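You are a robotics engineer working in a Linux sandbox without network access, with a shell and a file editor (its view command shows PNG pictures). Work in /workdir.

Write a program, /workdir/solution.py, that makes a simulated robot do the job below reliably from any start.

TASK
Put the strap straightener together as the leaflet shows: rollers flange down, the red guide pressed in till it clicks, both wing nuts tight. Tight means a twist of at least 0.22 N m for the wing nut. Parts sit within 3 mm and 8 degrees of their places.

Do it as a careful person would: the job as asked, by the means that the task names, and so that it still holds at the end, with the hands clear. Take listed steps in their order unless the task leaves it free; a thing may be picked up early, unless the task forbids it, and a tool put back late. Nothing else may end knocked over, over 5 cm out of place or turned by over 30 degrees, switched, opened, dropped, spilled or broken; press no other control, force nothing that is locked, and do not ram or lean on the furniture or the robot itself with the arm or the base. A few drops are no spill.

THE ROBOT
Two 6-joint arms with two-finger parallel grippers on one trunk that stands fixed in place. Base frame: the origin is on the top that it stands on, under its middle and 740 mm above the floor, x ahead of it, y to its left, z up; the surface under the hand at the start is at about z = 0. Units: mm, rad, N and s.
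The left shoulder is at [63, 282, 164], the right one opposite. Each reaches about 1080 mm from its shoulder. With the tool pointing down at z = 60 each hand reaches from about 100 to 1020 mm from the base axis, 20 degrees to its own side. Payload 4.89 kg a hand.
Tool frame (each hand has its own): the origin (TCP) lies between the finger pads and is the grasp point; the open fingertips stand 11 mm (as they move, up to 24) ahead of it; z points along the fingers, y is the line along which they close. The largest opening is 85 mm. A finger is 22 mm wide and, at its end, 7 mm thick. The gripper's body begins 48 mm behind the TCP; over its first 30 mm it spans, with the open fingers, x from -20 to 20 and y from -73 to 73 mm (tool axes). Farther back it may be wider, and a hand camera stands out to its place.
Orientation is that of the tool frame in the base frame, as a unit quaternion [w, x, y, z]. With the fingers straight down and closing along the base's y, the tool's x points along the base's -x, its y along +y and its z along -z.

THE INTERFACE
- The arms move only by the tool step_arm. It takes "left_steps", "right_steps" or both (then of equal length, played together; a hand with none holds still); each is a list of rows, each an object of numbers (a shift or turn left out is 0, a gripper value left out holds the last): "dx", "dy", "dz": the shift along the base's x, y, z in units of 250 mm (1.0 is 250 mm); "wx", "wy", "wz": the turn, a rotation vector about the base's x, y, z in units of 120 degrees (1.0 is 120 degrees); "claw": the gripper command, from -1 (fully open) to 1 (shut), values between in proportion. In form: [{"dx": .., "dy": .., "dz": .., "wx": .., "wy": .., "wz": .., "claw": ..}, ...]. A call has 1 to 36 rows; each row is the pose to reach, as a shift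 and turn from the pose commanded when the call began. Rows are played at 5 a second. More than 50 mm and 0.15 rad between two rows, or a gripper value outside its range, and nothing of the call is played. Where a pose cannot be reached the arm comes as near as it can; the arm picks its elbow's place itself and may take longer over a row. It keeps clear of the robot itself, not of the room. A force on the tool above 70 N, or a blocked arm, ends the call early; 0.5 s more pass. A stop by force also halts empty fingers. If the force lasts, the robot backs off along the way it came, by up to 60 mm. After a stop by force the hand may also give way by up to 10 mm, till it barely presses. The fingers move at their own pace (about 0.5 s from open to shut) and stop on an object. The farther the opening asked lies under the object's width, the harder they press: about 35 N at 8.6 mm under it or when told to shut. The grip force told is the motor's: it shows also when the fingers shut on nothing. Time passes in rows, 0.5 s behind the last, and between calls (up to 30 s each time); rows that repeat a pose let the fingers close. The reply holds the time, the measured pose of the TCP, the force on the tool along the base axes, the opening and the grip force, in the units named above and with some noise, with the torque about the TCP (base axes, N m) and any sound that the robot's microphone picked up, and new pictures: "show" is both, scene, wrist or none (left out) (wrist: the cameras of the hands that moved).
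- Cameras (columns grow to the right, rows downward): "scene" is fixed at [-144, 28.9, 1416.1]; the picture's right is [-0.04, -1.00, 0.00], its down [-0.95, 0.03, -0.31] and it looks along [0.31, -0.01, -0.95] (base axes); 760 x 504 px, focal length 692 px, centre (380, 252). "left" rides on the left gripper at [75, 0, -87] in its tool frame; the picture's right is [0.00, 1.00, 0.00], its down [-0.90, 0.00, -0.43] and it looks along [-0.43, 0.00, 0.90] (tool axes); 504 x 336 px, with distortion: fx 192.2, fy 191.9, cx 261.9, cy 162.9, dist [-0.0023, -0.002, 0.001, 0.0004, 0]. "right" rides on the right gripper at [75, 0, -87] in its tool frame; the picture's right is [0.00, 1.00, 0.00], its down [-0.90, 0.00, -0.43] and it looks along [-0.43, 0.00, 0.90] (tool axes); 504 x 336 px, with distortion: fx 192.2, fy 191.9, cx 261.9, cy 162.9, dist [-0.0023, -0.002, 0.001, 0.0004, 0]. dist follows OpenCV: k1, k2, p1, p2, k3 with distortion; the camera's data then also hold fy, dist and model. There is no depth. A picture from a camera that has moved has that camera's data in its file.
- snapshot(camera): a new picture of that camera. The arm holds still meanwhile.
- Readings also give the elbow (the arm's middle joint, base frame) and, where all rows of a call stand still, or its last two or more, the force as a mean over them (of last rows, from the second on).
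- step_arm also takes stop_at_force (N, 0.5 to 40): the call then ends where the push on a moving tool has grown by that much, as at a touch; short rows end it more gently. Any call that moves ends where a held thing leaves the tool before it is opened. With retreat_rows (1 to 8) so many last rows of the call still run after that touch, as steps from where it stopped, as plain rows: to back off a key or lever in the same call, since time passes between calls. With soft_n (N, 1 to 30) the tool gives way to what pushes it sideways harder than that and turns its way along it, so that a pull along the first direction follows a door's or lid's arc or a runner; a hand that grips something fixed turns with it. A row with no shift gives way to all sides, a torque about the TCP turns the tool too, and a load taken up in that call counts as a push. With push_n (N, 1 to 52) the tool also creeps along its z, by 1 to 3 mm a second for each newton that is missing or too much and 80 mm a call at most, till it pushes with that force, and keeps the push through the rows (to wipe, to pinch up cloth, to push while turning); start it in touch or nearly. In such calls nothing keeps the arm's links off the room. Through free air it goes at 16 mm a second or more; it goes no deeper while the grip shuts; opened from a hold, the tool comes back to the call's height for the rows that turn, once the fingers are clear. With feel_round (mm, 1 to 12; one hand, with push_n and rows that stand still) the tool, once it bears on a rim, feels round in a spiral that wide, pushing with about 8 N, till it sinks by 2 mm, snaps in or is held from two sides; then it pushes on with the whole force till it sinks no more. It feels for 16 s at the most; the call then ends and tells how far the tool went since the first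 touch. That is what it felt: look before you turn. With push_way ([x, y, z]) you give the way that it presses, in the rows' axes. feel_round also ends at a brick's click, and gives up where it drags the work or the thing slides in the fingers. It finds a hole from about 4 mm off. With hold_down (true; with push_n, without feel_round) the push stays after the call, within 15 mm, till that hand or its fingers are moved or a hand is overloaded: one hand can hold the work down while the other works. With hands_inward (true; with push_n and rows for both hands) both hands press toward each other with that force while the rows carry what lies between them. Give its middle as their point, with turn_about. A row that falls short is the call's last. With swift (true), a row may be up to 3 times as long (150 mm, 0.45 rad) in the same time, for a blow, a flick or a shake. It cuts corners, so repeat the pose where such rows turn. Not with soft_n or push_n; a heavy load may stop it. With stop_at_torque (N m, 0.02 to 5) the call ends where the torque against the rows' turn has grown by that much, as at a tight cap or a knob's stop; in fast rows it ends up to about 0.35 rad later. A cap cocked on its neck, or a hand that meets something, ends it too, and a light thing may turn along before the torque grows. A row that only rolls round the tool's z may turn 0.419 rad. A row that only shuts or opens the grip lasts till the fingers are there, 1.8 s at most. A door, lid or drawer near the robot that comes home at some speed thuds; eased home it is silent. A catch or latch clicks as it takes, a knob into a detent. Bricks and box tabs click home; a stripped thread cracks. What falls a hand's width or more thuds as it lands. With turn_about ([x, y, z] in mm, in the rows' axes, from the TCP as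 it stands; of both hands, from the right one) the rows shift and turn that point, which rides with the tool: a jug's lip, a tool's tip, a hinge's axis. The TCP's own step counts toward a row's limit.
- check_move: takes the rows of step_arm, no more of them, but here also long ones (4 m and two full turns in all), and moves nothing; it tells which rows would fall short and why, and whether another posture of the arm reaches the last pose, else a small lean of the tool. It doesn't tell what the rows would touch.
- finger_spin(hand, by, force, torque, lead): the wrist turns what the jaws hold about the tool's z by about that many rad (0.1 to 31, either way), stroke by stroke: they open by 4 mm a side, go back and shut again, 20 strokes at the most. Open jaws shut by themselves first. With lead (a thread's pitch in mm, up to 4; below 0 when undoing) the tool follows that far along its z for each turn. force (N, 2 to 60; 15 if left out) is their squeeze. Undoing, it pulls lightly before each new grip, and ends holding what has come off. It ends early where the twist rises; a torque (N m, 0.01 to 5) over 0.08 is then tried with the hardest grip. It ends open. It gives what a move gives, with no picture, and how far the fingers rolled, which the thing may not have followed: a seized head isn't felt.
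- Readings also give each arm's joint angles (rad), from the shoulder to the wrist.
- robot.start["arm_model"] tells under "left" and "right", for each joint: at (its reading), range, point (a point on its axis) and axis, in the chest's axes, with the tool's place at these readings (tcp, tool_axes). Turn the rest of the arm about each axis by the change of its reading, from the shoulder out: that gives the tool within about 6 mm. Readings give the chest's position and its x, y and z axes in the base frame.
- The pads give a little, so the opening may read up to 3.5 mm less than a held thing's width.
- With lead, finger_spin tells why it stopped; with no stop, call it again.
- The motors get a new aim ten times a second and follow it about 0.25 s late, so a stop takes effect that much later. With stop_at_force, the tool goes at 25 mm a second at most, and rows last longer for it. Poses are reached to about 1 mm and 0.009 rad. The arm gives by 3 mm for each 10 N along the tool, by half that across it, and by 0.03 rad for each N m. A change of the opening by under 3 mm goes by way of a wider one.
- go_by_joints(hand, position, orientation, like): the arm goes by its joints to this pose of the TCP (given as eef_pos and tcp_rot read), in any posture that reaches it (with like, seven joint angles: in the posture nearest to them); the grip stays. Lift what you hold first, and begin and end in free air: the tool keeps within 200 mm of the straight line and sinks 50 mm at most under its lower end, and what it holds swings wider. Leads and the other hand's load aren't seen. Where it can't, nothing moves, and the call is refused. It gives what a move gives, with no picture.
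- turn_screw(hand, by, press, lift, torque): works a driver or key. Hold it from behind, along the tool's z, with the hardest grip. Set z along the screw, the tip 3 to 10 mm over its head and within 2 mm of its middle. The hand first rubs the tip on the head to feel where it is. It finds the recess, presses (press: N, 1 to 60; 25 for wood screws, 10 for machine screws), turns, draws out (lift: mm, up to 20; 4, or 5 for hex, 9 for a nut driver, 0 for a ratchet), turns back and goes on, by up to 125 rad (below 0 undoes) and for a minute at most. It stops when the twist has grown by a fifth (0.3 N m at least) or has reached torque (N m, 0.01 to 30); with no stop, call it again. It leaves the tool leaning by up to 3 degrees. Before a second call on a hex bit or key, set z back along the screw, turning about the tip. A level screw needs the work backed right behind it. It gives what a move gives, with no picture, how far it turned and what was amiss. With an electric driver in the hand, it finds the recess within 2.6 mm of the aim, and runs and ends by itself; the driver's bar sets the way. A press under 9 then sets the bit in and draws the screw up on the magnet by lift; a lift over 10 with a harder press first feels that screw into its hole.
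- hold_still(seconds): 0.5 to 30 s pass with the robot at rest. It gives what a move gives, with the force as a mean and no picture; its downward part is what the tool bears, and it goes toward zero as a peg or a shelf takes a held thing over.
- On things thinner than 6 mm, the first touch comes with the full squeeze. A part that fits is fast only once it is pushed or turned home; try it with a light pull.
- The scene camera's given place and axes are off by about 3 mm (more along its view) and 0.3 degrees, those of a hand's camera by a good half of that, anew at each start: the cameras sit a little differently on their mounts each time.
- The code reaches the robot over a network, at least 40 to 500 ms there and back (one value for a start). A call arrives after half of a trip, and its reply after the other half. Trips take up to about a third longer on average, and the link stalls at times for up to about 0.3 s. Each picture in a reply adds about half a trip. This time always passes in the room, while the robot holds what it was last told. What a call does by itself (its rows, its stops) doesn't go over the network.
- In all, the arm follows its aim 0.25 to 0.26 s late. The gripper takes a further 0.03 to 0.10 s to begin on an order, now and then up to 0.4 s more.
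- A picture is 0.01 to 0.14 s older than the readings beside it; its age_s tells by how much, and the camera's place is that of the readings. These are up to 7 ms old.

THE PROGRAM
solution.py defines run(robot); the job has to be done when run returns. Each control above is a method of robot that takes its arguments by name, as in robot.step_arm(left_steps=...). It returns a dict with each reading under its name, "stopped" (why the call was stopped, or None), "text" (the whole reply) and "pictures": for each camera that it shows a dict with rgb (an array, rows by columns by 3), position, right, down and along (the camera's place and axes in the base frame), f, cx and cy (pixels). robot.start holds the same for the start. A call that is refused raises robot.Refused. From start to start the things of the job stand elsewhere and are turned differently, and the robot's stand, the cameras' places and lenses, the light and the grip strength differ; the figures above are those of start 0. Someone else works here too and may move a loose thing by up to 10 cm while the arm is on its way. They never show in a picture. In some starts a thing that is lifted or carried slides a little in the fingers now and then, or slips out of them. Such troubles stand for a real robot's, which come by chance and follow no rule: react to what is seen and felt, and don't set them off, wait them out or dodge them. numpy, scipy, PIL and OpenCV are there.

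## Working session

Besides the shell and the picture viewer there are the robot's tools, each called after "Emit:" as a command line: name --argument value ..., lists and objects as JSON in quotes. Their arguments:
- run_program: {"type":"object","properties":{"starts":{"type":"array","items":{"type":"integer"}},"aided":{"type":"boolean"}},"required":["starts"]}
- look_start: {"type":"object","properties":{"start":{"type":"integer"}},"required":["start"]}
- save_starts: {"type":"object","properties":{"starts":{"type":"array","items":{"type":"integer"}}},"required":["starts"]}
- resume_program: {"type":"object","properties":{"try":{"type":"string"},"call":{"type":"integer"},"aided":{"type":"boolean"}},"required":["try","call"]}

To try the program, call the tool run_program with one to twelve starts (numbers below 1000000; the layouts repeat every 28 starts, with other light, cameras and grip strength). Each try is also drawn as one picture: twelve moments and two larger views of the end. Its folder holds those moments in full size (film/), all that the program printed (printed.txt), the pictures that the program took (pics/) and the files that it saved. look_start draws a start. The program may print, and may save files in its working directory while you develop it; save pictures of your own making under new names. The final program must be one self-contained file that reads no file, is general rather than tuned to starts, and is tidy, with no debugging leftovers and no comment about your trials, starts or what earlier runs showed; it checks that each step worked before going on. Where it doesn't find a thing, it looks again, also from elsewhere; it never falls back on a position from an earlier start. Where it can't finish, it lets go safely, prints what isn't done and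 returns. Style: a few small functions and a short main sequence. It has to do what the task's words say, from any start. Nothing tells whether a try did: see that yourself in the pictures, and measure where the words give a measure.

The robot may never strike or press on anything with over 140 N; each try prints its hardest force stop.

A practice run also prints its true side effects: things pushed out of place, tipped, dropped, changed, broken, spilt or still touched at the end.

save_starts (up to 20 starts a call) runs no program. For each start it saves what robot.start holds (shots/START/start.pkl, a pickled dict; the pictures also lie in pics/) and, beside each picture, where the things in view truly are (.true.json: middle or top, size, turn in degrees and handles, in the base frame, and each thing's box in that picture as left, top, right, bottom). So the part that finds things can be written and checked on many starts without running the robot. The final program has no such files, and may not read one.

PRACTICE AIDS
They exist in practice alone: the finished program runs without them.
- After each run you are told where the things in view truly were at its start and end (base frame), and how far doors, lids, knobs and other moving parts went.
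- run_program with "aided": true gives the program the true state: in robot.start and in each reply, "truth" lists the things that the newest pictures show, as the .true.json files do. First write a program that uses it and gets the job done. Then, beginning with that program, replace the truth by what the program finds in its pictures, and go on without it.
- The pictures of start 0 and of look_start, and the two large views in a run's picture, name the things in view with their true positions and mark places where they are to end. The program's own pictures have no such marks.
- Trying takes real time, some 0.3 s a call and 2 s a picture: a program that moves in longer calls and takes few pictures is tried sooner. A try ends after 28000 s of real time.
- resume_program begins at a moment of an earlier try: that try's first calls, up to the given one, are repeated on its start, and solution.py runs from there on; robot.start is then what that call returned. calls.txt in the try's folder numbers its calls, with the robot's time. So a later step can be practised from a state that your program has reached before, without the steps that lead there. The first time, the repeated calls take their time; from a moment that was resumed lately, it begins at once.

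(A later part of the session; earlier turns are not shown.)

```bash
cd /workdir && cat src/z_dev.py && cat sm && ./mk z_dev && nproc && free -g | head -2
```

```text
import pickle,sys,time
LOG=open('log.txt','w');DATA=[];CLOCK=[0];B=[]
def log(*a): print('%6.1f'%CLOCK[0],*a,file=LOG,flush=True)
def f1(a): return np.round(np.r_[a[:3],np.degrees(a[3:])],1).tolist()
def ds(t): return '%s(%.0f,%.0f,%.0f y%.0f t%.0f s%.0f) %.2f'%(t.kind.name[:3],*t.pose[:3],*np.degrees(t.pose[3:]),np.degrees(t.spin),t.score)
def caller():
    f=sys._getframe(2);out=[]
    while f:
        n=f.f_code.co_name
        if n not in ('run','_run','<module>','<lambda>','<genexpr>','<listcomp>','wrapped','fill','handle','w') and f.f_code.co_filename.endswith('solution.py'): out.append(n)
        f=f.f_back
    return '/'.join(out[::-1])
class Spy:
    def __init__(s,r): s.r=r;s.start=r.start;s.Refused=r.Refused;s.last={};s.checks=0
    def __getattr__(s,name):
        def wrapped(**k):
            o=getattr(s.r,name)(**k);CLOCK[0]=o.get('clock',CLOCK[0])
            if name=='check_move': s.checks+=1;return o
            if name=='snapshot':
                h=k['camera'];p=dict(o['pictures'][h]);p['rgb']=cv2.imencode('.png',p['rgb'])[1];b=B[0]
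                DATA.append(dict(tag=caller(),hand=h,pic=p,truth=o.get('truth'),reply=s.last,clock=CLOCK[0],mount=b.arm.mount.copy(),base=b.base and b.base.pose.copy(),filled=[x.filled for x in b.seats]))
                held=[(t['name'],np.round(to_local(b.arm.pose,np.array(t['centre'])),1).tolist(),t['tilt']) for t in o.get('truth') or [] if np.linalg.norm(to_local(b.arm.pose,np.array(t['centre']))-[0,0,-20])<25]
                log('PIC',len(DATA)-1,caller(),f1(b.arm.pose),*held);return o
            s.last={a:b for a,b in o.items() if a!='pictures'}
            h=k.get('hand') or ('left' if 'left_steps' in k else 'right')
            opts={a:b for a,b in k.items() if not a.endswith('_steps') and a not in ('push_way','hand')}
            extra=[l for l in o['text'].split('\n') if not l.startswith(('clock','left_','right_','chest','stopped in','stops so','hardest')) and 'joints allow' not in l]
            if o['stopped'] or extra or set(opts)-{'stop_at_force'} or 'pick_up/grip' in caller():
                log(h[0],caller(),opts,o[h+'_eef_pos'],'w',o[h+'_width'],'F',o[h+'_contact_force'],(o['stopped'] or '').replace('the commanded pose is now the measured one',''),*extra,'T',o[h+'_torque'])
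            return o
        return wrapped
def spy(owner,name,after):
    f=getattr(owner,name) if owner else globals()[name]
    def w(*a,**k): r=f(*a,**k);after(r,*a);return r
    setattr(owner,name,w) if owner else globals().update({name:w})
spy(Bench,'__init__',lambda r,b,*a:B.append(b))
spy(Trouble,'__init__',lambda r,t,*a:log('TROUBLE',caller(),*a))
def _p(m,b,part,seat): log('PLAN',ds(part),b.arm.name,'seat' if m.seat else 'RELAY',f1(m.pick),f1(m.place),'w',m.width,'crowd %.0f'%m.crowding,'checks',b.robot.checks);b.robot.checks=0
spy(None,'plan',_p)
spy(Bench,'calibrate',lambda r,b:log('CALIB',b.arm.name,round(r,2),b.arm.mount.round(1),f1(b.base.pose)))
spy(Bench,'track_base',lambda r,b,*a:log('TRACK',r,round(b.base.score,2),f1(b.base.pose)))
spy(Bench,'scan',lambda r,b,*a:log('THINGS',*[ds(t) for t in b.things]))
spy(None,'fit',lambda r,t,*a:caller()=='pick_up' and log('FINE',ds(r),np.round(r.pose-t.pose,2)[[0,1,3]]))
_run=run
def run(robot):
    try: _run(Spy(robot))
    finally: pickle.dump(DATA,open('data.pkl','wb'));log('END cpu %.0f'%time.process_time())
#!/bin/bash
# troubles of a run, compactly
for d in runs/$1*; do echo "== $d $(grep -c PIC $d/log.txt) pics, $(tail -1 $d/log.txt|cut -c1-30)"; grep -E "TROUBLE|RELAY|CALIB|TRACK False" $d/log.txt | sed 's/; the commanded pose.*//; s/TROUBLE/!/' | cut -c1-${3:-170} | head -${2:-12}; done
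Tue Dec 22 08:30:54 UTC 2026
2
               total        used        free      shared  buff/cache   available
Mem:               3           0           3           0           0           3
```

View /workdir/start0/pics/000_scene.png

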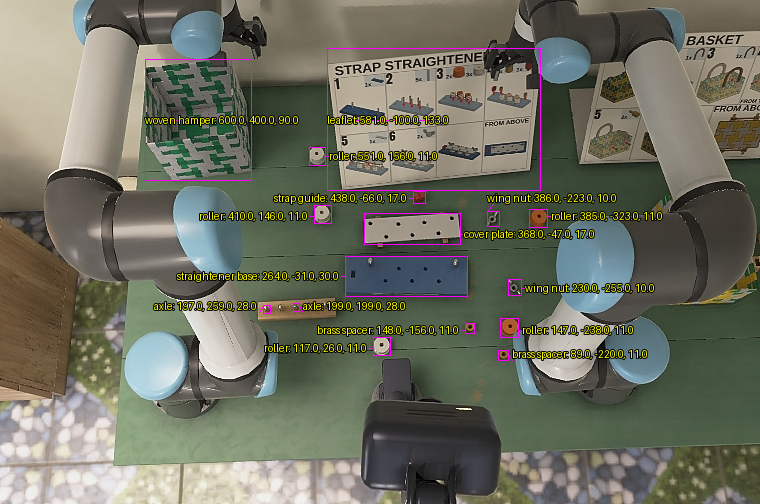

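Emit:
run_program --starts '[0,4,7,9,13,15,1,2,3,5,6,8]' --aided true

```text
start 0: the program ran to its end; ended at 894 s after 684 calls; force stops 1, the hardest at 72 N; side effects: none; picture: runs/025_start0/film.png
truly, at the start (base frame, mm): straightener base middle [264.0, -31.0, 30.0], turned -93.0 degrees; axle middle [197.0, 259.0, 28.0], turned -89.0 degrees; roller middle [117.0, 26.0, 11.0], turned -136.0 degrees; roller middle [147.0, -238.0, 11.0], turned -100.0 degrees; axle middle [199.0, 199.0, 28.0], turned -89.0 degrees; roller middle [410.0, 146.0, 11.0], turned 153.0 degrees; roller middle [385.0, -323.0, 11.0], turned -19.0 degrees; roller middle [551.0, 156.0, 11.0], turned 13.0 degrees; brass spacer middle [89.0, -220.0, 11.0], turned 48.0 degrees; brass spacer middle [148.0, -156.0, 11.0], turned -176.0 degrees; cover plate middle [368.0, -47.0, 17.0], turned -88.0 degrees; wing nut middle [230.0, -255.0, 10.0], turned -148.0 degrees; wing nut middle [386.0, -223.0, 10.0], turned 141.0 degrees; strap guide middle [438.0, -66.0, 17.0], turned 20.0 degrees; woven hamper middle [600.0, 400.0, 90.0], turned -85.0 degrees; leaflet middle [581.0, -100.0, 133.0], turned -86.0 degrees
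truly, at the end (base frame, mm): straightener base middle [264.0, -29.0, 30.0], turned -93.0 degrees; axle middle [275.0, -70.0, 30.0], turned -88.0 degrees; roller middle [117.0, 26.0, 11.0], turned -136.0 degrees; axle middle [249.0, -41.0, 30.0], turned -108.0 degrees; roller middle [147.0, -238.0, 11.0], turned -100.0 degrees; axle middle [250.0, -17.0, 22.0], turned 145.0 degrees; roller middle [410.0, 146.0, 11.0], turned 153.0 degrees; roller middle [385.0, -323.0, 11.0], turned -19.0 degrees; axle middle [253.0, 15.0, 30.0], turned -88.0 degrees; roller middle [551.0, 156.0, 11.0], turned 13.0 degrees; brass spacer middle [89.0, -220.0, 11.0], turned 48.0 degrees; brass spacer middle [148.0, -156.0, 11.0], turned -176.0 degrees; cover plate middle [368.0, -47.0, 17.0], turned -88.0 degrees; wing nut middle [230.0, -255.0, 10.0], turned -148.0 degrees; wing nut middle [386.0, -223.0, 10.0], turned 141.0 degrees; strap guide middle [438.0, -66.0, 17.0], turned 20.0 degrees
axle: stopped in row 7 (left hand): the held thing left the tool; the commanded pose is now the measured one
axle: the part is not where it was seen
axle: the part does not go in
axle: the part does not go in
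axle: no grasp is in reach
axle: no grasp is in reach
axle: the part is not where it was seen
axle: no grasp is in reach
axle: the part is not where it was seen
axle: stopped in row 3 (left hand): the force on the tool passed its limit at 72 N (the readings are from after the stop); the commanded pose is now the measured one
axle: stopped in row 2 (left hand): the force on the tool changed by as much as was asked; the commanded pose now lies on the row's line, as far along as the tool got
axle: no grasp is in reach
axle: no grasp is in reach
axle: no grasp is in reach
Not done: axle, white roller, orange roller, white roller, orange roller, white roller, spacer, spacer, guide, cover, wing nut, wing nut

start 4: the program ran to its end; ended at 1146 s after 596 calls; force stops 0; side effects: none; picture: runs/025_start4/film.png
truly, at the start (base frame, mm): straightener base middle [264.0, -20.0, 30.0], turned -96.0 degrees; axle middle [110.0, 243.0, 28.0], turned -82.0 degrees; roller middle [172.0, -79.0, 11.0], turned 2.0 degrees; axle middle [114.0, 214.0, 28.0], turned -82.0 degrees; axle middle [119.0, 184.0, 28.0], turned -82.0 degrees; roller middle [250.0, 150.0, 11.0], turned 174.0 degrees; axle middle [123.0, 154.0, 28.0], turned -82.0 degrees; roller middle [344.0, -231.0, 11.0], turned 78.0 degrees; axle middle [128.0, 125.0, 28.0], turned -82.0 degrees; roller middle [443.0, 203.0, 11.0], turned 74.0 degrees; brass spacer middle [366.0, -299.0, 11.0], turned -36.0 degrees; cover plate middle [390.0, -50.0, 17.0], turned -79.0 degrees; wing nut middle [362.0, 121.0, 10.0], turned 85.0 degrees; strap guide middle [404.0, -270.0, 17.0], turned -13.0 degrees; woven hamper middle [600.0, 400.0, 90.0], turned -85.0 degrees; leaflet middle [595.0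, -37.0, 133.0], turned -90.0 degrees
truly, at the end (base frame, mm): straightener base middle [262.0, -21.0, 30.0], turned -97.0 degrees; axle middle [241.0, -87.0, 30.0], turned -66.0 degrees; roller middle [254.0, 24.0, 29.0], turned 47.0 degrees; axle middle [271.0, -63.0, 30.0], turned -52.0 degrees; roller middle [278.0, -7.0, 29.0], turned -90.0 degrees; axle middle [247.0, -31.0, 30.0], turned -23.0 degrees; roller middle [247.0, -31.0, 29.0], turned -176.0 degrees; axle middle [254.0, 24.0, 30.0], turned -51.0 degrees; axle middle [278.0, -7.0, 30.0], turned -52.0 degrees; roller middle [241.0, -87.0, 29.0], turned 109.0 degrees; brass spacer middle [269.0, -122.0, 29.0], turned -37.0 degrees; brass spacer middle [290.0, 52.0, 29.0], turned 145.0 degrees; cover plate middle [263.0, -33.0, 43.0], turned -97.0 degrees; wing nut middle [270.0, -123.0, 56.0], turned 122.0 degrees; wing nut middle [290.0, 52.0, 56.0], turned -137.0 degrees; strap guide middle [275.0, 90.0, 25.0], turned 83.0 degrees
The straightener is put together.

start 7: the program ran to its end; ended at 923 s after 537 calls; force stops 0; side effects: none; picture: runs/025_start7/film.png
truly, at the start (base frame, mm): straightener base middle [273.0, 17.0, 30.0], turned -89.0 degrees; roller middle [431.0, 277.0, 11.0], turned 128.0 degrees; roller middle [112.0, -77.0, 11.0], turned 41.0 degrees; roller middle [139.0, 82.0, 11.0], turned 97.0 degrees; roller middle [387.0, -167.0, 11.0], turned 88.0 degrees; roller middle [359.0, 234.0, 11.0], turned 53.0 degrees; brass spacer middle [83.0, -14.0, 11.0], turned -166.0 degrees; cover plate middle [371.0, 22.0, 17.0], turned -92.0 degrees; wing nut middle [448.0, -42.0, 10.0], turned 34.0 degrees; wing nut middle [234.0, -247.0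, 10.0], turned 127.0 degrees; strap guide middle [298.0, -179.0, 17.0], turned 157.0 degrees; leaflet middle [606.0, -18.0, 133.0], turned -84.0 degrees; woven hamper middle [600.0, 450.0, 90.0], turned -85.0 degrees; plate rest middle [370.0, 22.0, 7.0], turned -92.0 degrees; axle holder middle [193.0, 246.0, 10.0], turned -79.0 degrees
truly, at the end (base frame, mm): straightener base middle [272.0, 17.0, 30.0], turned -89.0 degrees; axle middle [260.0, -52.0, 30.0], turned -87.0 degrees; roller middle [261.0, -52.0, 29.0], turned 121.0 degrees; axle middle [287.0, -23.0, 30.0], turned -49.0 degrees; axle middle [259.0, 4.0, 30.0], turned -43.0 degrees; roller middle [258.0, 60.0, 29.0], turned 108.0 degrees; axle middle [285.0, 33.0, 30.0], turned -43.0 degrees; axle middle [258.0, 60.0, 30.0], turned -71.0 degrees; roller middle [259.0, 4.0, 29.0], turned 25.0 degrees; cover plate middle [275.0, 4.0, 43.0], turned -89.0 degrees; wing nut middle [289.0, 93.0, 56.0], turned 143.0 degrees; wing nut middle [294.0, -83.0, 56.0], turned -140.0 degrees; strap guide middle [269.0, 128.0, 25.0], turned 92.0 degrees; plate rest middle [371.0, 22.0, 7.0], turned -92.0 degrees; brass pin middle [285.0, -365.0, 23.0], turned -90.0 degrees; brass pin middle [235.0, -365.0, 23.0], turned -90.0 degrees
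The straightener is put together.

start 9: the program ran to its end; ended at 1229 s after 584 calls; force stops 0; side effects: none; picture: runs/025_start9/film.png
truly, at the start (base frame, mm): straightener base middle [150.0, -27.0, 30.0], turned -83.0 degrees; axle middle [182.0, 264.0, 28.0], turned -88.0 degrees; roller middle [265.0, 320.0, 11.0], turned -93.0 degrees; axle middle [183.0, 234.0, 28.0], turned -88.0 degrees; roller middle [282.0, 10.0, 11.0], turned -141.0 degrees; axle middle [184.0, 204.0, 28.0], turned -88.0 degrees; roller middle [324.0, 140.0, 11.0], turned -44.0 degrees; axle middle [186.0, 174.0, 28.0], turned -88.0 degrees; roller middle [181.0, -243.0, 11.0], turned 59.0 degrees; axle middle [187.0, 144.0, 28.0], turned -88.0 degrees; roller middle [180.0, 364.0, 11.0], turned 115.0 degrees; brass spacer middle [243.0, -237.0, 11.0], turned 102.0 degrees; brass spacer middle [358.0, -198.0, 11.0], turned 35.0 degrees; cover plate middle [377.0, -60.0, 17.0], turned -88.0 degrees; wing nut middle [36.0, -157.0, 10.0], turned -55.0 degrees; strap guide middle [297.0, -259.0, 17.0], turned 85.0 degrees
truly, at the end (base frame, mm): straightener base middle [148.0, -27.0, 30.0], turned -84.0 degrees; axle middle [166.0, -66.0, 30.0], turned -88.0 degrees; roller middle [143.0, -97.0, 29.0], turned -57.0 degrees; axle middle [143.0, -97.0, 30.0], turned -99.0 degrees; axle middle [136.0, -41.0, 30.0], turned -8.0 degrees; roller middle [130.0, 14.0, 29.0], turned -17.0 degrees; axle middle [160.0, -10.0, 30.0], turned -69.0 degrees; axle middle [130.0, 14.0, 30.0], turned -38.0 degrees; roller middle [136.0, -41.0, 29.0], turned 13.0 degrees; cover plate middle [152.0, -40.0, 43.0], turned -84.0 degrees; wing nut middle [159.0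, 50.0, 56.0], turned -28.0 degrees; wing nut middle [178.0, -125.0, 56.0], turned 26.0 degrees; strap guide middle [136.0, 84.0, 25.0], turned -84.0 degrees; plate rest middle [377.0, -60.0, 7.0], turned -88.0 degrees; brass pin middle [235.0, -415.0, 23.0], turned -90.0 degrees; brass pin middle [285.0, -415.0, 23.0], turned -90.0 degrees
axle: stopped in row 1 (left hand): the held thing left the tool; the commanded pose is now the measured one
axle: the arm fell short
The straightener is put together.

start 13: the program ran to its end; ended at 1195 s after 606 calls; force stops 0; side effects: none; picture: runs/025_start13/film.png
truly, at the start (base frame, mm): straightener base middle [263.0, -65.0, 30.0], turned -86.0 degrees; axle middle [246.0, 284.0, 28.0], turned -78.0 degrees; roller middle [136.0, 36.0, 11.0], turned 70.0 degrees; axle middle [252.0, 255.0, 28.0], turned -78.0 degrees; roller middle [165.0, -93.0, 11.0], turned 16.0 degrees; axle middle [258.0, 225.0, 28.0], turned -78.0 degrees; roller middle [25.0, 182.0, 11.0], turned -51.0 degrees; axle middle [265.0, 196.0, 28.0], turned -78.0 degrees; roller middle [94.0, -266.0, 11.0], turned -39.0 degrees; axle middle [271.0, 167.0, 28.0], turned -78.0 degrees; roller middle [345.0, 204.0, 11.0], turned 167.0 degrees; brass spacer middle [393.0, -133.0, 11.0], turned -27.0 degrees; brass spacer middle [408.0, -175.0, 11.0], turned -137.0 degrees; cover plate middle [371.0, 36.0, 17.0], turned -88.0 degrees; wing nut middle [447.0, 52.0, 10.0], turned -42.0 degrees; wing nut middle [292.0, -271.0, 10.0], turned -104.0 degrees
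truly, at the end (base frame, mm): straightener base middle [261.0, -65.0, 30.0], turned -86.0 degrees; axle middle [253.0, -134.0, 30.0], turned -70.0 degrees; roller middle [245.0, -23.0, 29.0], turned 117.0 degrees; axle middle [278.0, -104.0, 30.0], turned -28.0 degrees; axle middle [249.0, -78.0, 30.0], turned -40.0 degrees; roller middle [253.0, -134.0, 29.0], turned 165.0 degrees; axle middle [273.0, -48.0, 30.0], turned -70.0 degrees; roller middle [249.0, -78.0, 29.0], turned 61.0 degrees; cover plate middle [265.0, -77.0, 43.0], turned -85.0 degrees; wing nut middle [288.0, -164.0, 56.0], turned -53.0 degrees; wing nut middle [274.0, 12.0, 56.0], turned 51.0 degrees; strap guide middle [252.0, 46.0, 25.0], turned -85.0 degrees; plate rest middle [371.0, 36.0, 7.0], turned -88.0 degrees; brass pin middle [285.0, -415.0, 23.0], turned -90.0 degrees; brass pin middle [235.0, -415.0, 23.0], turned -90.0 degrees; basket handle middle [260.0, -465.0, 65.0], turned -90.0 degrees
spacer: the fingers did not close on the part
The straightener is put together.

start 15: the program ran to its end; ended at 504 s after 446 calls; force stops 0; side effects: none; picture: runs/025_start15/film.png
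truly, at the start (base frame, mm): straightener base middle [263.0, 585.0, 30.0], turned -88.0 degrees; axle middle [79.0, 771.0, 28.0], turned -73.0 degrees; roller middle [366.0, 811.0, 11.0], turned -105.0 degrees; axle middle [88.0, 742.0, 28.0], turned -73.0 degrees; roller middle [10.0, 299.0, 11.0], turned 12.0 degrees; axle middle [97.0, 714.0, 28.0], turned -73.0 degrees; roller middle [182.0, 850.0, 11.0], turned -76.0 degrees; axle middle [106.0, 685.0, 28.0], turned -73.0 degrees; roller middle [257.0, 405.0, 11.0], turned 78.0 degrees; axle middle [115.0, 656.0, 28.0], turned -73.0 degrees; roller middle [146.0, 932.0, 11.0], turned -78.0 degrees; brass spacer middle [434.0, 338.0, 11.0], turned -85.0 degrees; brass spacer middle [378.0, 289.0, 11.0], turned -100.0 degrees; cover plate middle [393.0, 493.0, 17.0], turned -87.0 degrees; wing nut middle [180.0, 613.0, 10.0], turned -176.0 degrees; wing nut middle [253.0, 327.0, 10.0], turned -55.0 degrees
truly, at the end (base frame, mm): straightener base middle [263.0, 585.0, 30.0], turned -88.0 degrees; roller middle [248.0, 627.0, 29.0], turned -108.0 degrees; roller middle [10.0, 300.0, 11.0], turned 11.0 degrees; axle middle [252.0, 516.0, 30.0], turned 122.0 degrees; roller middle [250.0, 571.0, 29.0], turned -67.0 degrees; roller middle [146.0, 932.0, 11.0], turned -78.0 degrees; brass spacer middle [434.0, 338.0, 11.0], turned -85.0 degrees; brass spacer middle [378.0, 289.0, 11.0], turned -100.0 degrees; cover plate middle [393.0, 493.0, 17.0], turned -87.0 degrees; strap guide middle [270.0, 246.0, 17.0], turned 176.0 degrees; brass pin middle [235.0, 185.0, 23.0], turned -90.0 degrees; basket handle middle [260.0, 135.0, 65.0], turned -90.0 degrees; handle holder middle [260.0, 160.0, 12.0], turned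 -90.0 degrees; brass pin middle [285.0, 185.0, 23.0], turned -90.0 degrees; shopping basket middle [282.0, -21.0, 55.0], turned -91.0 degrees; plate rest middle [392.0, 493.0, 7.0], turned -87.0 degrees
white roller: the part has gone
orange roller: stopped in row 3 (right hand): the arm was blocked (forearm on something outside); the commanded pose is now the measured one
orange roller: stopped in row 14 (right hand): the arm was blocked (forearm on something outside); the commanded pose is now the measured one
orange roller: stopped in row 3 (right hand): the arm was blocked (forearm on something outside); the commanded pose is now the measured one
orange roller: the arm fell short
orange roller: the arm fell short
orange roller: the arm fell short
orange roller: the arm fell short
orange roller: the arm fell short
orange roller: the arm fell short
orange roller: the arm fell short
the arm fell short
Not done: orange roller, white roller, spacer, spacer, guide, cover, wing nut, wing nut

start 1: the program ran to its end; ended at 1084 s after 610 calls; force stops 0; side effects: none; picture: runs/025_start1/film.png
truly, at the start (base frame, mm): straightener base middle [185.0, -58.0, 30.0], turned -97.0 degrees; axle middle [84.0, 247.0, 28.0], turned -92.0 degrees; roller middle [243.0, 243.0, 11.0], turned -53.0 degrees; axle middle [83.0, 217.0, 28.0], turned -92.0 degrees; roller middle [284.0, -328.0, 11.0], turned -124.0 degrees; axle middle [82.0, 187.0, 28.0], turned -92.0 degrees; roller middle [474.0, 241.0, 11.0], turned 77.0 degrees; axle middle [81.0, 157.0, 28.0], turned -92.0 degrees; roller middle [383.0, -392.0, 11.0], turned 157.0 degrees; axle middle [80.0, 127.0, 28.0], turned -92.0 degrees; roller middle [293.0, 318.0, 11.0], turned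 115.0 degrees; brass spacer middle [241.0, -238.0, 11.0], turned -122.0 degrees; brass spacer middle [270.0, 62.0, 11.0], turned -35.0 degrees; cover plate middle [403.0, -30.0, 17.0], turned -87.0 degrees; wing nut middle [379.0, -302.0, 10.0], turned 171.0 degrees; strap guide middle [338.0, -241.0, 17.0], turned 61.0 degrees
truly, at the end (base frame, mm): straightener base middle [184.0, -58.0, 30.0], turned -97.0 degrees; axle middle [163.0, -124.0, 30.0], turned -52.0 degrees; axle middle [193.0, -100.0, 30.0], turned -98.0 degrees; axle middle [170.0, -69.0, 30.0], turned -40.0 degrees; roller middle [163.0, -124.0, 29.0], turned 91.0 degrees; axle middle [200.0, -44.0, 30.0], turned -51.0 degrees; roller middle [170.0, -69.0, 29.0], turned 114.0 degrees; brass spacer middle [190.0, -159.0, 29.0], turned -35.0 degrees; cover plate middle [185.0, -71.0, 43.0], turned -97.0 degrees; wing nut middle [191.0, -160.0, 56.0], turned -66.0 degrees; wing nut middle [213.0, 15.0, 56.0], turned 127.0 degrees; strap guide middle [198.0, 53.0, 25.0], turned -97.0 degrees; plate rest middle [403.0, -30.0, 7.0], turned -87.0 degrees; brass pin middle [285.0, -415.0, 23.0], turned -90.0 degrees; basket handle middle [260.0, -465.0, 65.0], turned -90.0 degrees; handle holder middle [260.0, -440.0, 12.0], turned -90.0 degrees
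orange roller: the part has gone
The straightener is put together.

start 2: the program ran to its end; ended at 977 s after 568 calls; force stops 0; side effects: none; picture: runs/025_start2/film.png
truly, at the start (base frame, mm): straightener base middle [270.0, -37.0, 30.0], turned -84.0 degrees; roller middle [276.0, 313.0, 11.0], turned 167.0 degrees; roller middle [375.0, -156.0, 11.0], turned -128.0 degrees; roller middle [104.0, -31.0, 11.0], turned 83.0 degrees; roller middle [18.0, -237.0, 11.0], turned 35.0 degrees; roller middle [139.0, 154.0, 11.0], turned -97.0 degrees; brass spacer middle [339.0, -281.0, 11.0], turned 74.0 degrees; brass spacer middle [115.0, -126.0, 11.0], turned -163.0 degrees; cover plate middle [376.0, 1.0, 17.0], turned -90.0 degrees; wing nut middle [227.0, -301.0, 10.0], turned -7.0 degrees; strap guide middle [441.0, -132.0, 17.0], turned -107.0 degrees; leaflet middle [586.0, -30.0, 133.0], turned -93.0 degrees; woven hamper middle [600.0, 400.0, 90.0], turned -85.0 degrees; plate rest middle [376.0, 1.0, 7.0], turned -90.0 degrees; basket handle middle [260.0, -465.0, 65.0], turned -90.0 degrees; leaflet middle [609.0, -640.0, 133.0], turned -90.0 degrees
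truly, at the end (base frame, mm): straightener base middle [270.0, -36.0, 30.0], turned -84.0 degrees; axle middle [263.0, -106.0, 30.0], turned -92.0 degrees; roller middle [263.0, -106.0, 29.0], turned 55.0 degrees; axle middle [287.0, -75.0, 30.0], turned -82.0 degrees; axle middle [258.0, -50.0, 30.0], turned -69.0 degrees; roller middle [252.0, 5.0, 29.0], turned 66.0 degrees; axle middle [281.0, -19.0, 30.0], turned -67.0 degrees; roller middle [258.0, -50.0, 29.0], turned -46.0 degrees; cover plate middle [273.0, -48.0, 43.0], turned -84.0 degrees; wing nut middle [281.0, 41.0, 56.0], turned 133.0 degrees; wing nut middle [299.0, -134.0, 56.0], turned 126.0 degrees; strap guide middle [258.0, 74.0, 25.0], turned -85.0 degrees; plate rest middle [376.0, 1.0, 7.0], turned -90.0 degrees; leaflet middle [586.0, -30.0, 133.0], turned -93.0 degrees; brass pin middle [285.0, -415.0, 23.0], turned -90.0 degrees; handle holder middle [260.0, -440.0, 12.0], turned -90.0 degrees
The straightener is put together.

start 3: the program ran to its end; ended at 2623 s after 1481 calls; force stops 2, the hardest at 114 N; side effects: none; picture: runs/025_start3/film.png
truly, at the start (base frame, mm): straightener base middle [251.0, -34.0, 30.0], turned -82.0 degrees; axle middle [307.0, 324.0, 28.0], turned -77.0 degrees; roller middle [464.0, 58.0, 11.0], turned -43.0 degrees; axle middle [314.0, 295.0, 28.0], turned -77.0 degrees; roller middle [34.0, -82.0, 11.0], turned -162.0 degrees; axle middle [321.0, 266.0, 28.0], turned -77.0 degrees; roller middle [51.0, 104.0, 11.0], turned -159.0 degrees; axle middle [328.0, 237.0, 28.0], turned -77.0 degrees; roller middle [341.0, -213.0, 11.0], turned 41.0 degrees; axle middle [335.0, 208.0, 28.0], turned -77.0 degrees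; roller middle [449.0, 253.0, 11.0], turned 156.0 degrees; brass spacer middle [113.0, -24.0, 11.0], turned 152.0 degrees; brass spacer middle [404.0, -320.0, 11.0], turned -155.0 degrees; cover plate middle [372.0, -29.0, 17.0], turned -98.0 degrees; wing nut middle [-12.0, -219.0, 10.0], turned 143.0 degrees; wing nut middle [114.0, -164.0, 10.0], turned -21.0 degrees
truly, at the end (base frame, mm): straightener base middle [111.0, -22.0, 30.0], turned -70.0 degrees; axle middle [486.0, 185.0, 4.0], turned 37.0 degrees; axle middle [213.0, 24.0, 4.0], turned -88.0 degrees; roller middle [177.0, 1.0, 16.0], turned -62.0 degrees; axle middle [251.0, 140.0, 4.0], turned -106.0 degrees; roller middle [169.0, 37.0, 16.0], turned 117.0 degrees; roller middle [482.0, 99.0, 11.0], turned 128.0 degrees; brass spacer middle [162.0, -109.0, 29.0], turned -154.0 degrees; cover plate middle [114.0, -32.0, 50.0], turned -68.0 degrees; wing nut middle [103.0, 56.0, 59.0], turned 152.0 degrees; strap guide middle [73.0, 83.0, 25.0], turned 110.0 degrees; basket handle middle [260.0, -465.0, 65.0], turned -90.0 degrees; brass pin middle [285.0, -415.0, 23.0], turned -90.0 degrees; brass pin middle [235.0, -415.0, 23.0], turned -90.0 degrees; handle holder middle [260.0, -440.0, 12.0], turned -90.0 degrees; shopping basket middle [290.0, -640.0, 55.0], turned -90.0 degrees
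spacer: stopped in row 1 (left hand): the held thing left the tool; the commanded pose is now the measured one
wing nut: the nut has come off the stud
wing nut: the nut has come off the stud
wing nut: the fingers did not close on the part
wing nut: the nut has come off the stud
wing nut: the part is not to be seen
wing nut: the part is not to be seen
wing nut: no grasp is in reach
wing nut: the part is not to be seen
wing nut: the part is not to be seen
Not done: wing nut, wing nut

start 5: the program ran to its end; ended at 1328 s after 648 calls; force stops 0; side effects: none; picture: runs/025_start5/film.png
truly, at the start (base frame, mm): straightener base middle [255.0, -3.0, 30.0], turned -92.0 degrees; roller middle [210.0, 197.0, 11.0], turned -69.0 degrees; axle middle [88.0, 253.0, 28.0], turned -103.0 degrees; roller middle [56.0, -87.0, 11.0], turned -108.0 degrees; axle middle [82.0, 224.0, 28.0], turned -103.0 degrees; roller middle [388.0, 135.0, 11.0], turned 132.0 degrees; axle middle [75.0, 195.0, 28.0], turned -103.0 degrees; roller middle [426.0, -280.0, 11.0], turned -100.0 degrees; axle middle [68.0, 166.0, 28.0], turned -103.0 degrees; roller middle [454.0, 210.0, 11.0], turned 58.0 degrees; cover plate middle [378.0, -36.0, 17.0], turned -109.0 degrees; wing nut middle [114.0, -66.0, 10.0], turned 113.0 degrees; strap guide middle [157.0, -151.0, 17.0], turned 113.0 degrees; woven hamper middle [600.0, 450.0, 90.0], turned -85.0 degrees; leaflet middle [629.0, 41.0, 133.0], turned -90.0 degrees; plate rest middle [378.0, -36.0, 7.0], turned -109.0 degrees
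truly, at the end (base frame, mm): straightener base middle [254.0, -3.0, 30.0], turned -92.0 degrees; axle middle [239.0, -71.0, 30.0], turned -115.0 degrees; roller middle [240.0, -15.0, 29.0], turned -34.0 degrees; axle middle [267.0, -44.0, 30.0], turned -114.0 degrees; roller middle [243.0, 41.0, 29.0], turned 133.0 degrees; axle middle [240.0, -15.0, 30.0], turned -77.0 degrees; axle middle [268.0, 12.0, 30.0], turned -138.0 degrees; roller middle [239.0, -71.0, 29.0], turned 66.0 degrees; cover plate middle [256.0, -16.0, 43.0], turned -92.0 degrees; wing nut middle [270.0, -104.0, 56.0], turned 124.0 degrees; wing nut middle [276.0, 72.0, 56.0], turned 142.0 degrees; strap guide middle [258.0, 109.0, 25.0], turned 89.0 degrees; plate rest middle [378.0, -36.0, 7.0], turned -109.0 degrees; brass pin middle [235.0, -365.0, 23.0], turned -90.0 degrees; basket handle middle [260.0, -415.0, 65.0], turned -90.0 degrees; handle holder middle [260.0, -390.0, 12.0], turned -90.0 degrees
white roller: the part does not go in
The straightener is put together.

start 6: the program ran to its end; ended at 951 s after 523 calls; force stops 0; side effects: none; picture: runs/025_start6/film.png
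truly, at the start (base frame, mm): straightener base middle [262.0, -38.0, 30.0], turned -87.0 degrees; axle middle [206.0, 299.0, 28.0], turned -52.0 degrees; roller middle [455.0, 43.0, 11.0], turned -157.0 degrees; axle middle [224.0, 275.0, 28.0], turned -52.0 degrees; roller middle [459.0, -42.0, 11.0], turned 133.0 degrees; axle middle [242.0, 251.0, 28.0], turned -52.0 degrees; roller middle [120.0, 74.0, 11.0], turned -144.0 degrees; axle middle [261.0, 228.0, 28.0], turned -52.0 degrees; roller middle [406.0, -223.0, 11.0], turned 91.0 degrees; axle middle [279.0, 204.0, 28.0], turned -52.0 degrees; roller middle [355.0, 246.0, 11.0], turned -123.0 degrees; brass spacer middle [120.0, -268.0, 11.0], turned -27.0 degrees; brass spacer middle [258.0, -210.0, 11.0], turned 140.0 degrees; cover plate middle [378.0, -37.0, 17.0], turned -92.0 degrees; wing nut middle [172.0, -157.0, 10.0], turned 11.0 degrees; wing nut middle [161.0, -61.0, 10.0], turned -49.0 degrees
truly, at the end (base frame, mm): straightener base middle [261.0, -38.0, 30.0], turned -87.0 degrees; axle middle [252.0, -107.0, 30.0], turned -18.0 degrees; roller middle [249.0, -51.0, 29.0], turned -153.0 degrees; axle middle [277.0, -77.0, 30.0], turned -42.0 degrees; axle middle [249.0, -51.0, 30.0], turned -11.0 degrees; roller middle [246.0, 5.0, 29.0], turned 173.0 degrees; axle middle [274.0, -21.0, 30.0], turned -42.0 degrees; axle middle [246.0, 5.0, 30.0], turned -42.0 degrees; roller middle [252.0, -106.0, 29.0], turned -130.0 degrees; brass spacer middle [286.0, -136.0, 29.0], turned -17.0 degrees; cover plate middle [264.0, -50.0, 43.0], turned -87.0 degrees; wing nut middle [286.0, -137.0, 56.0], turned 35.0 degrees; wing nut middle [276.0, 39.0, 56.0], turned -43.0 degrees; strap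 guide middle [255.0, 74.0, 25.0], turned 93.0 degrees; plate rest middle [377.0, -37.0, 7.0], turned -92.0 degrees; brass pin middle [285.0, -415.0, 23.0], turned -90.0 degrees
The straightener is put together.

start 8: the program ran to its end; ended at 971 s after 600 calls; force stops 0; side effects: none; picture: runs/025_start8/film.png
truly, at the start (base frame, mm): straightener base middle [261.0, -48.0, 30.0], turned -87.0 degrees; axle middle [266.0, 286.0, 28.0], turned -118.0 degrees; roller middle [68.0, 245.0, 11.0], turned 114.0 degrees; axle middle [252.0, 259.0, 28.0], turned -118.0 degrees; roller middle [114.0, -185.0, 11.0], turned 51.0 degrees; axle middle [237.0, 233.0, 28.0], turned -118.0 degrees; roller middle [366.0, 128.0, 11.0], turned 15.0 degrees; axle middle [223.0, 207.0, 28.0], turned -118.0 degrees; roller middle [429.0, -173.0, 11.0], turned 118.0 degrees; axle middle [209.0, 180.0, 28.0], turned -118.0 degrees; roller middle [120.0, 39.0, 11.0], turned -169.0 degrees; brass spacer middle [357.0, -189.0, 11.0], turned -143.0 degrees; brass spacer middle [52.0, -72.0, 11.0], turned -41.0 degrees; cover plate middle [378.0, -18.0, 17.0], turned -96.0 degrees; wing nut middle [167.0, -260.0, 10.0], turned 6.0 degrees; wing nut middle [357.0, -301.0, 10.0], turned -33.0 degrees
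truly, at the end (base frame, mm): straightener base middle [260.0, -47.0, 30.0], turned -86.0 degrees; axle middle [251.0, -116.0, 30.0], turned -74.0 degrees; roller middle [251.0, -116.0, 29.0], turned -6.0 degrees; axle middle [276.0, -86.0, 30.0], turned -102.0 degrees; axle middle [247.0, -60.0, 30.0], turned -100.0 degrees; roller middle [247.0, -60.0, 29.0], turned 3.0 degrees; axle middle [272.0, -31.0, 30.0], turned -102.0 degrees; roller middle [244.0, -5.0, 29.0], turned -108.0 degrees; cover plate middle [263.0, -59.0, 43.0], turned -86.0 degrees; wing nut middle [274.0, 29.0, 56.0], turned 136.0 degrees; wing nut middle [285.0, -146.0, 56.0], turned 123.0 degrees; strap guide middle [253.0, 64.0, 25.0], turned -86.0 degrees; plate rest middle [377.0, -18.0, 7.0], turned -96.0 degrees; brass pin middle [285.0, -415.0, 23.0], turned -90.0 degrees; brass pin middle [235.0, -415.0, 23.0], turned -90.0 degrees; handle holder middle [260.0, -440.0, 12.0], turned -90.0 degrees
spacer: the part has gone
The straightener is put together.
```

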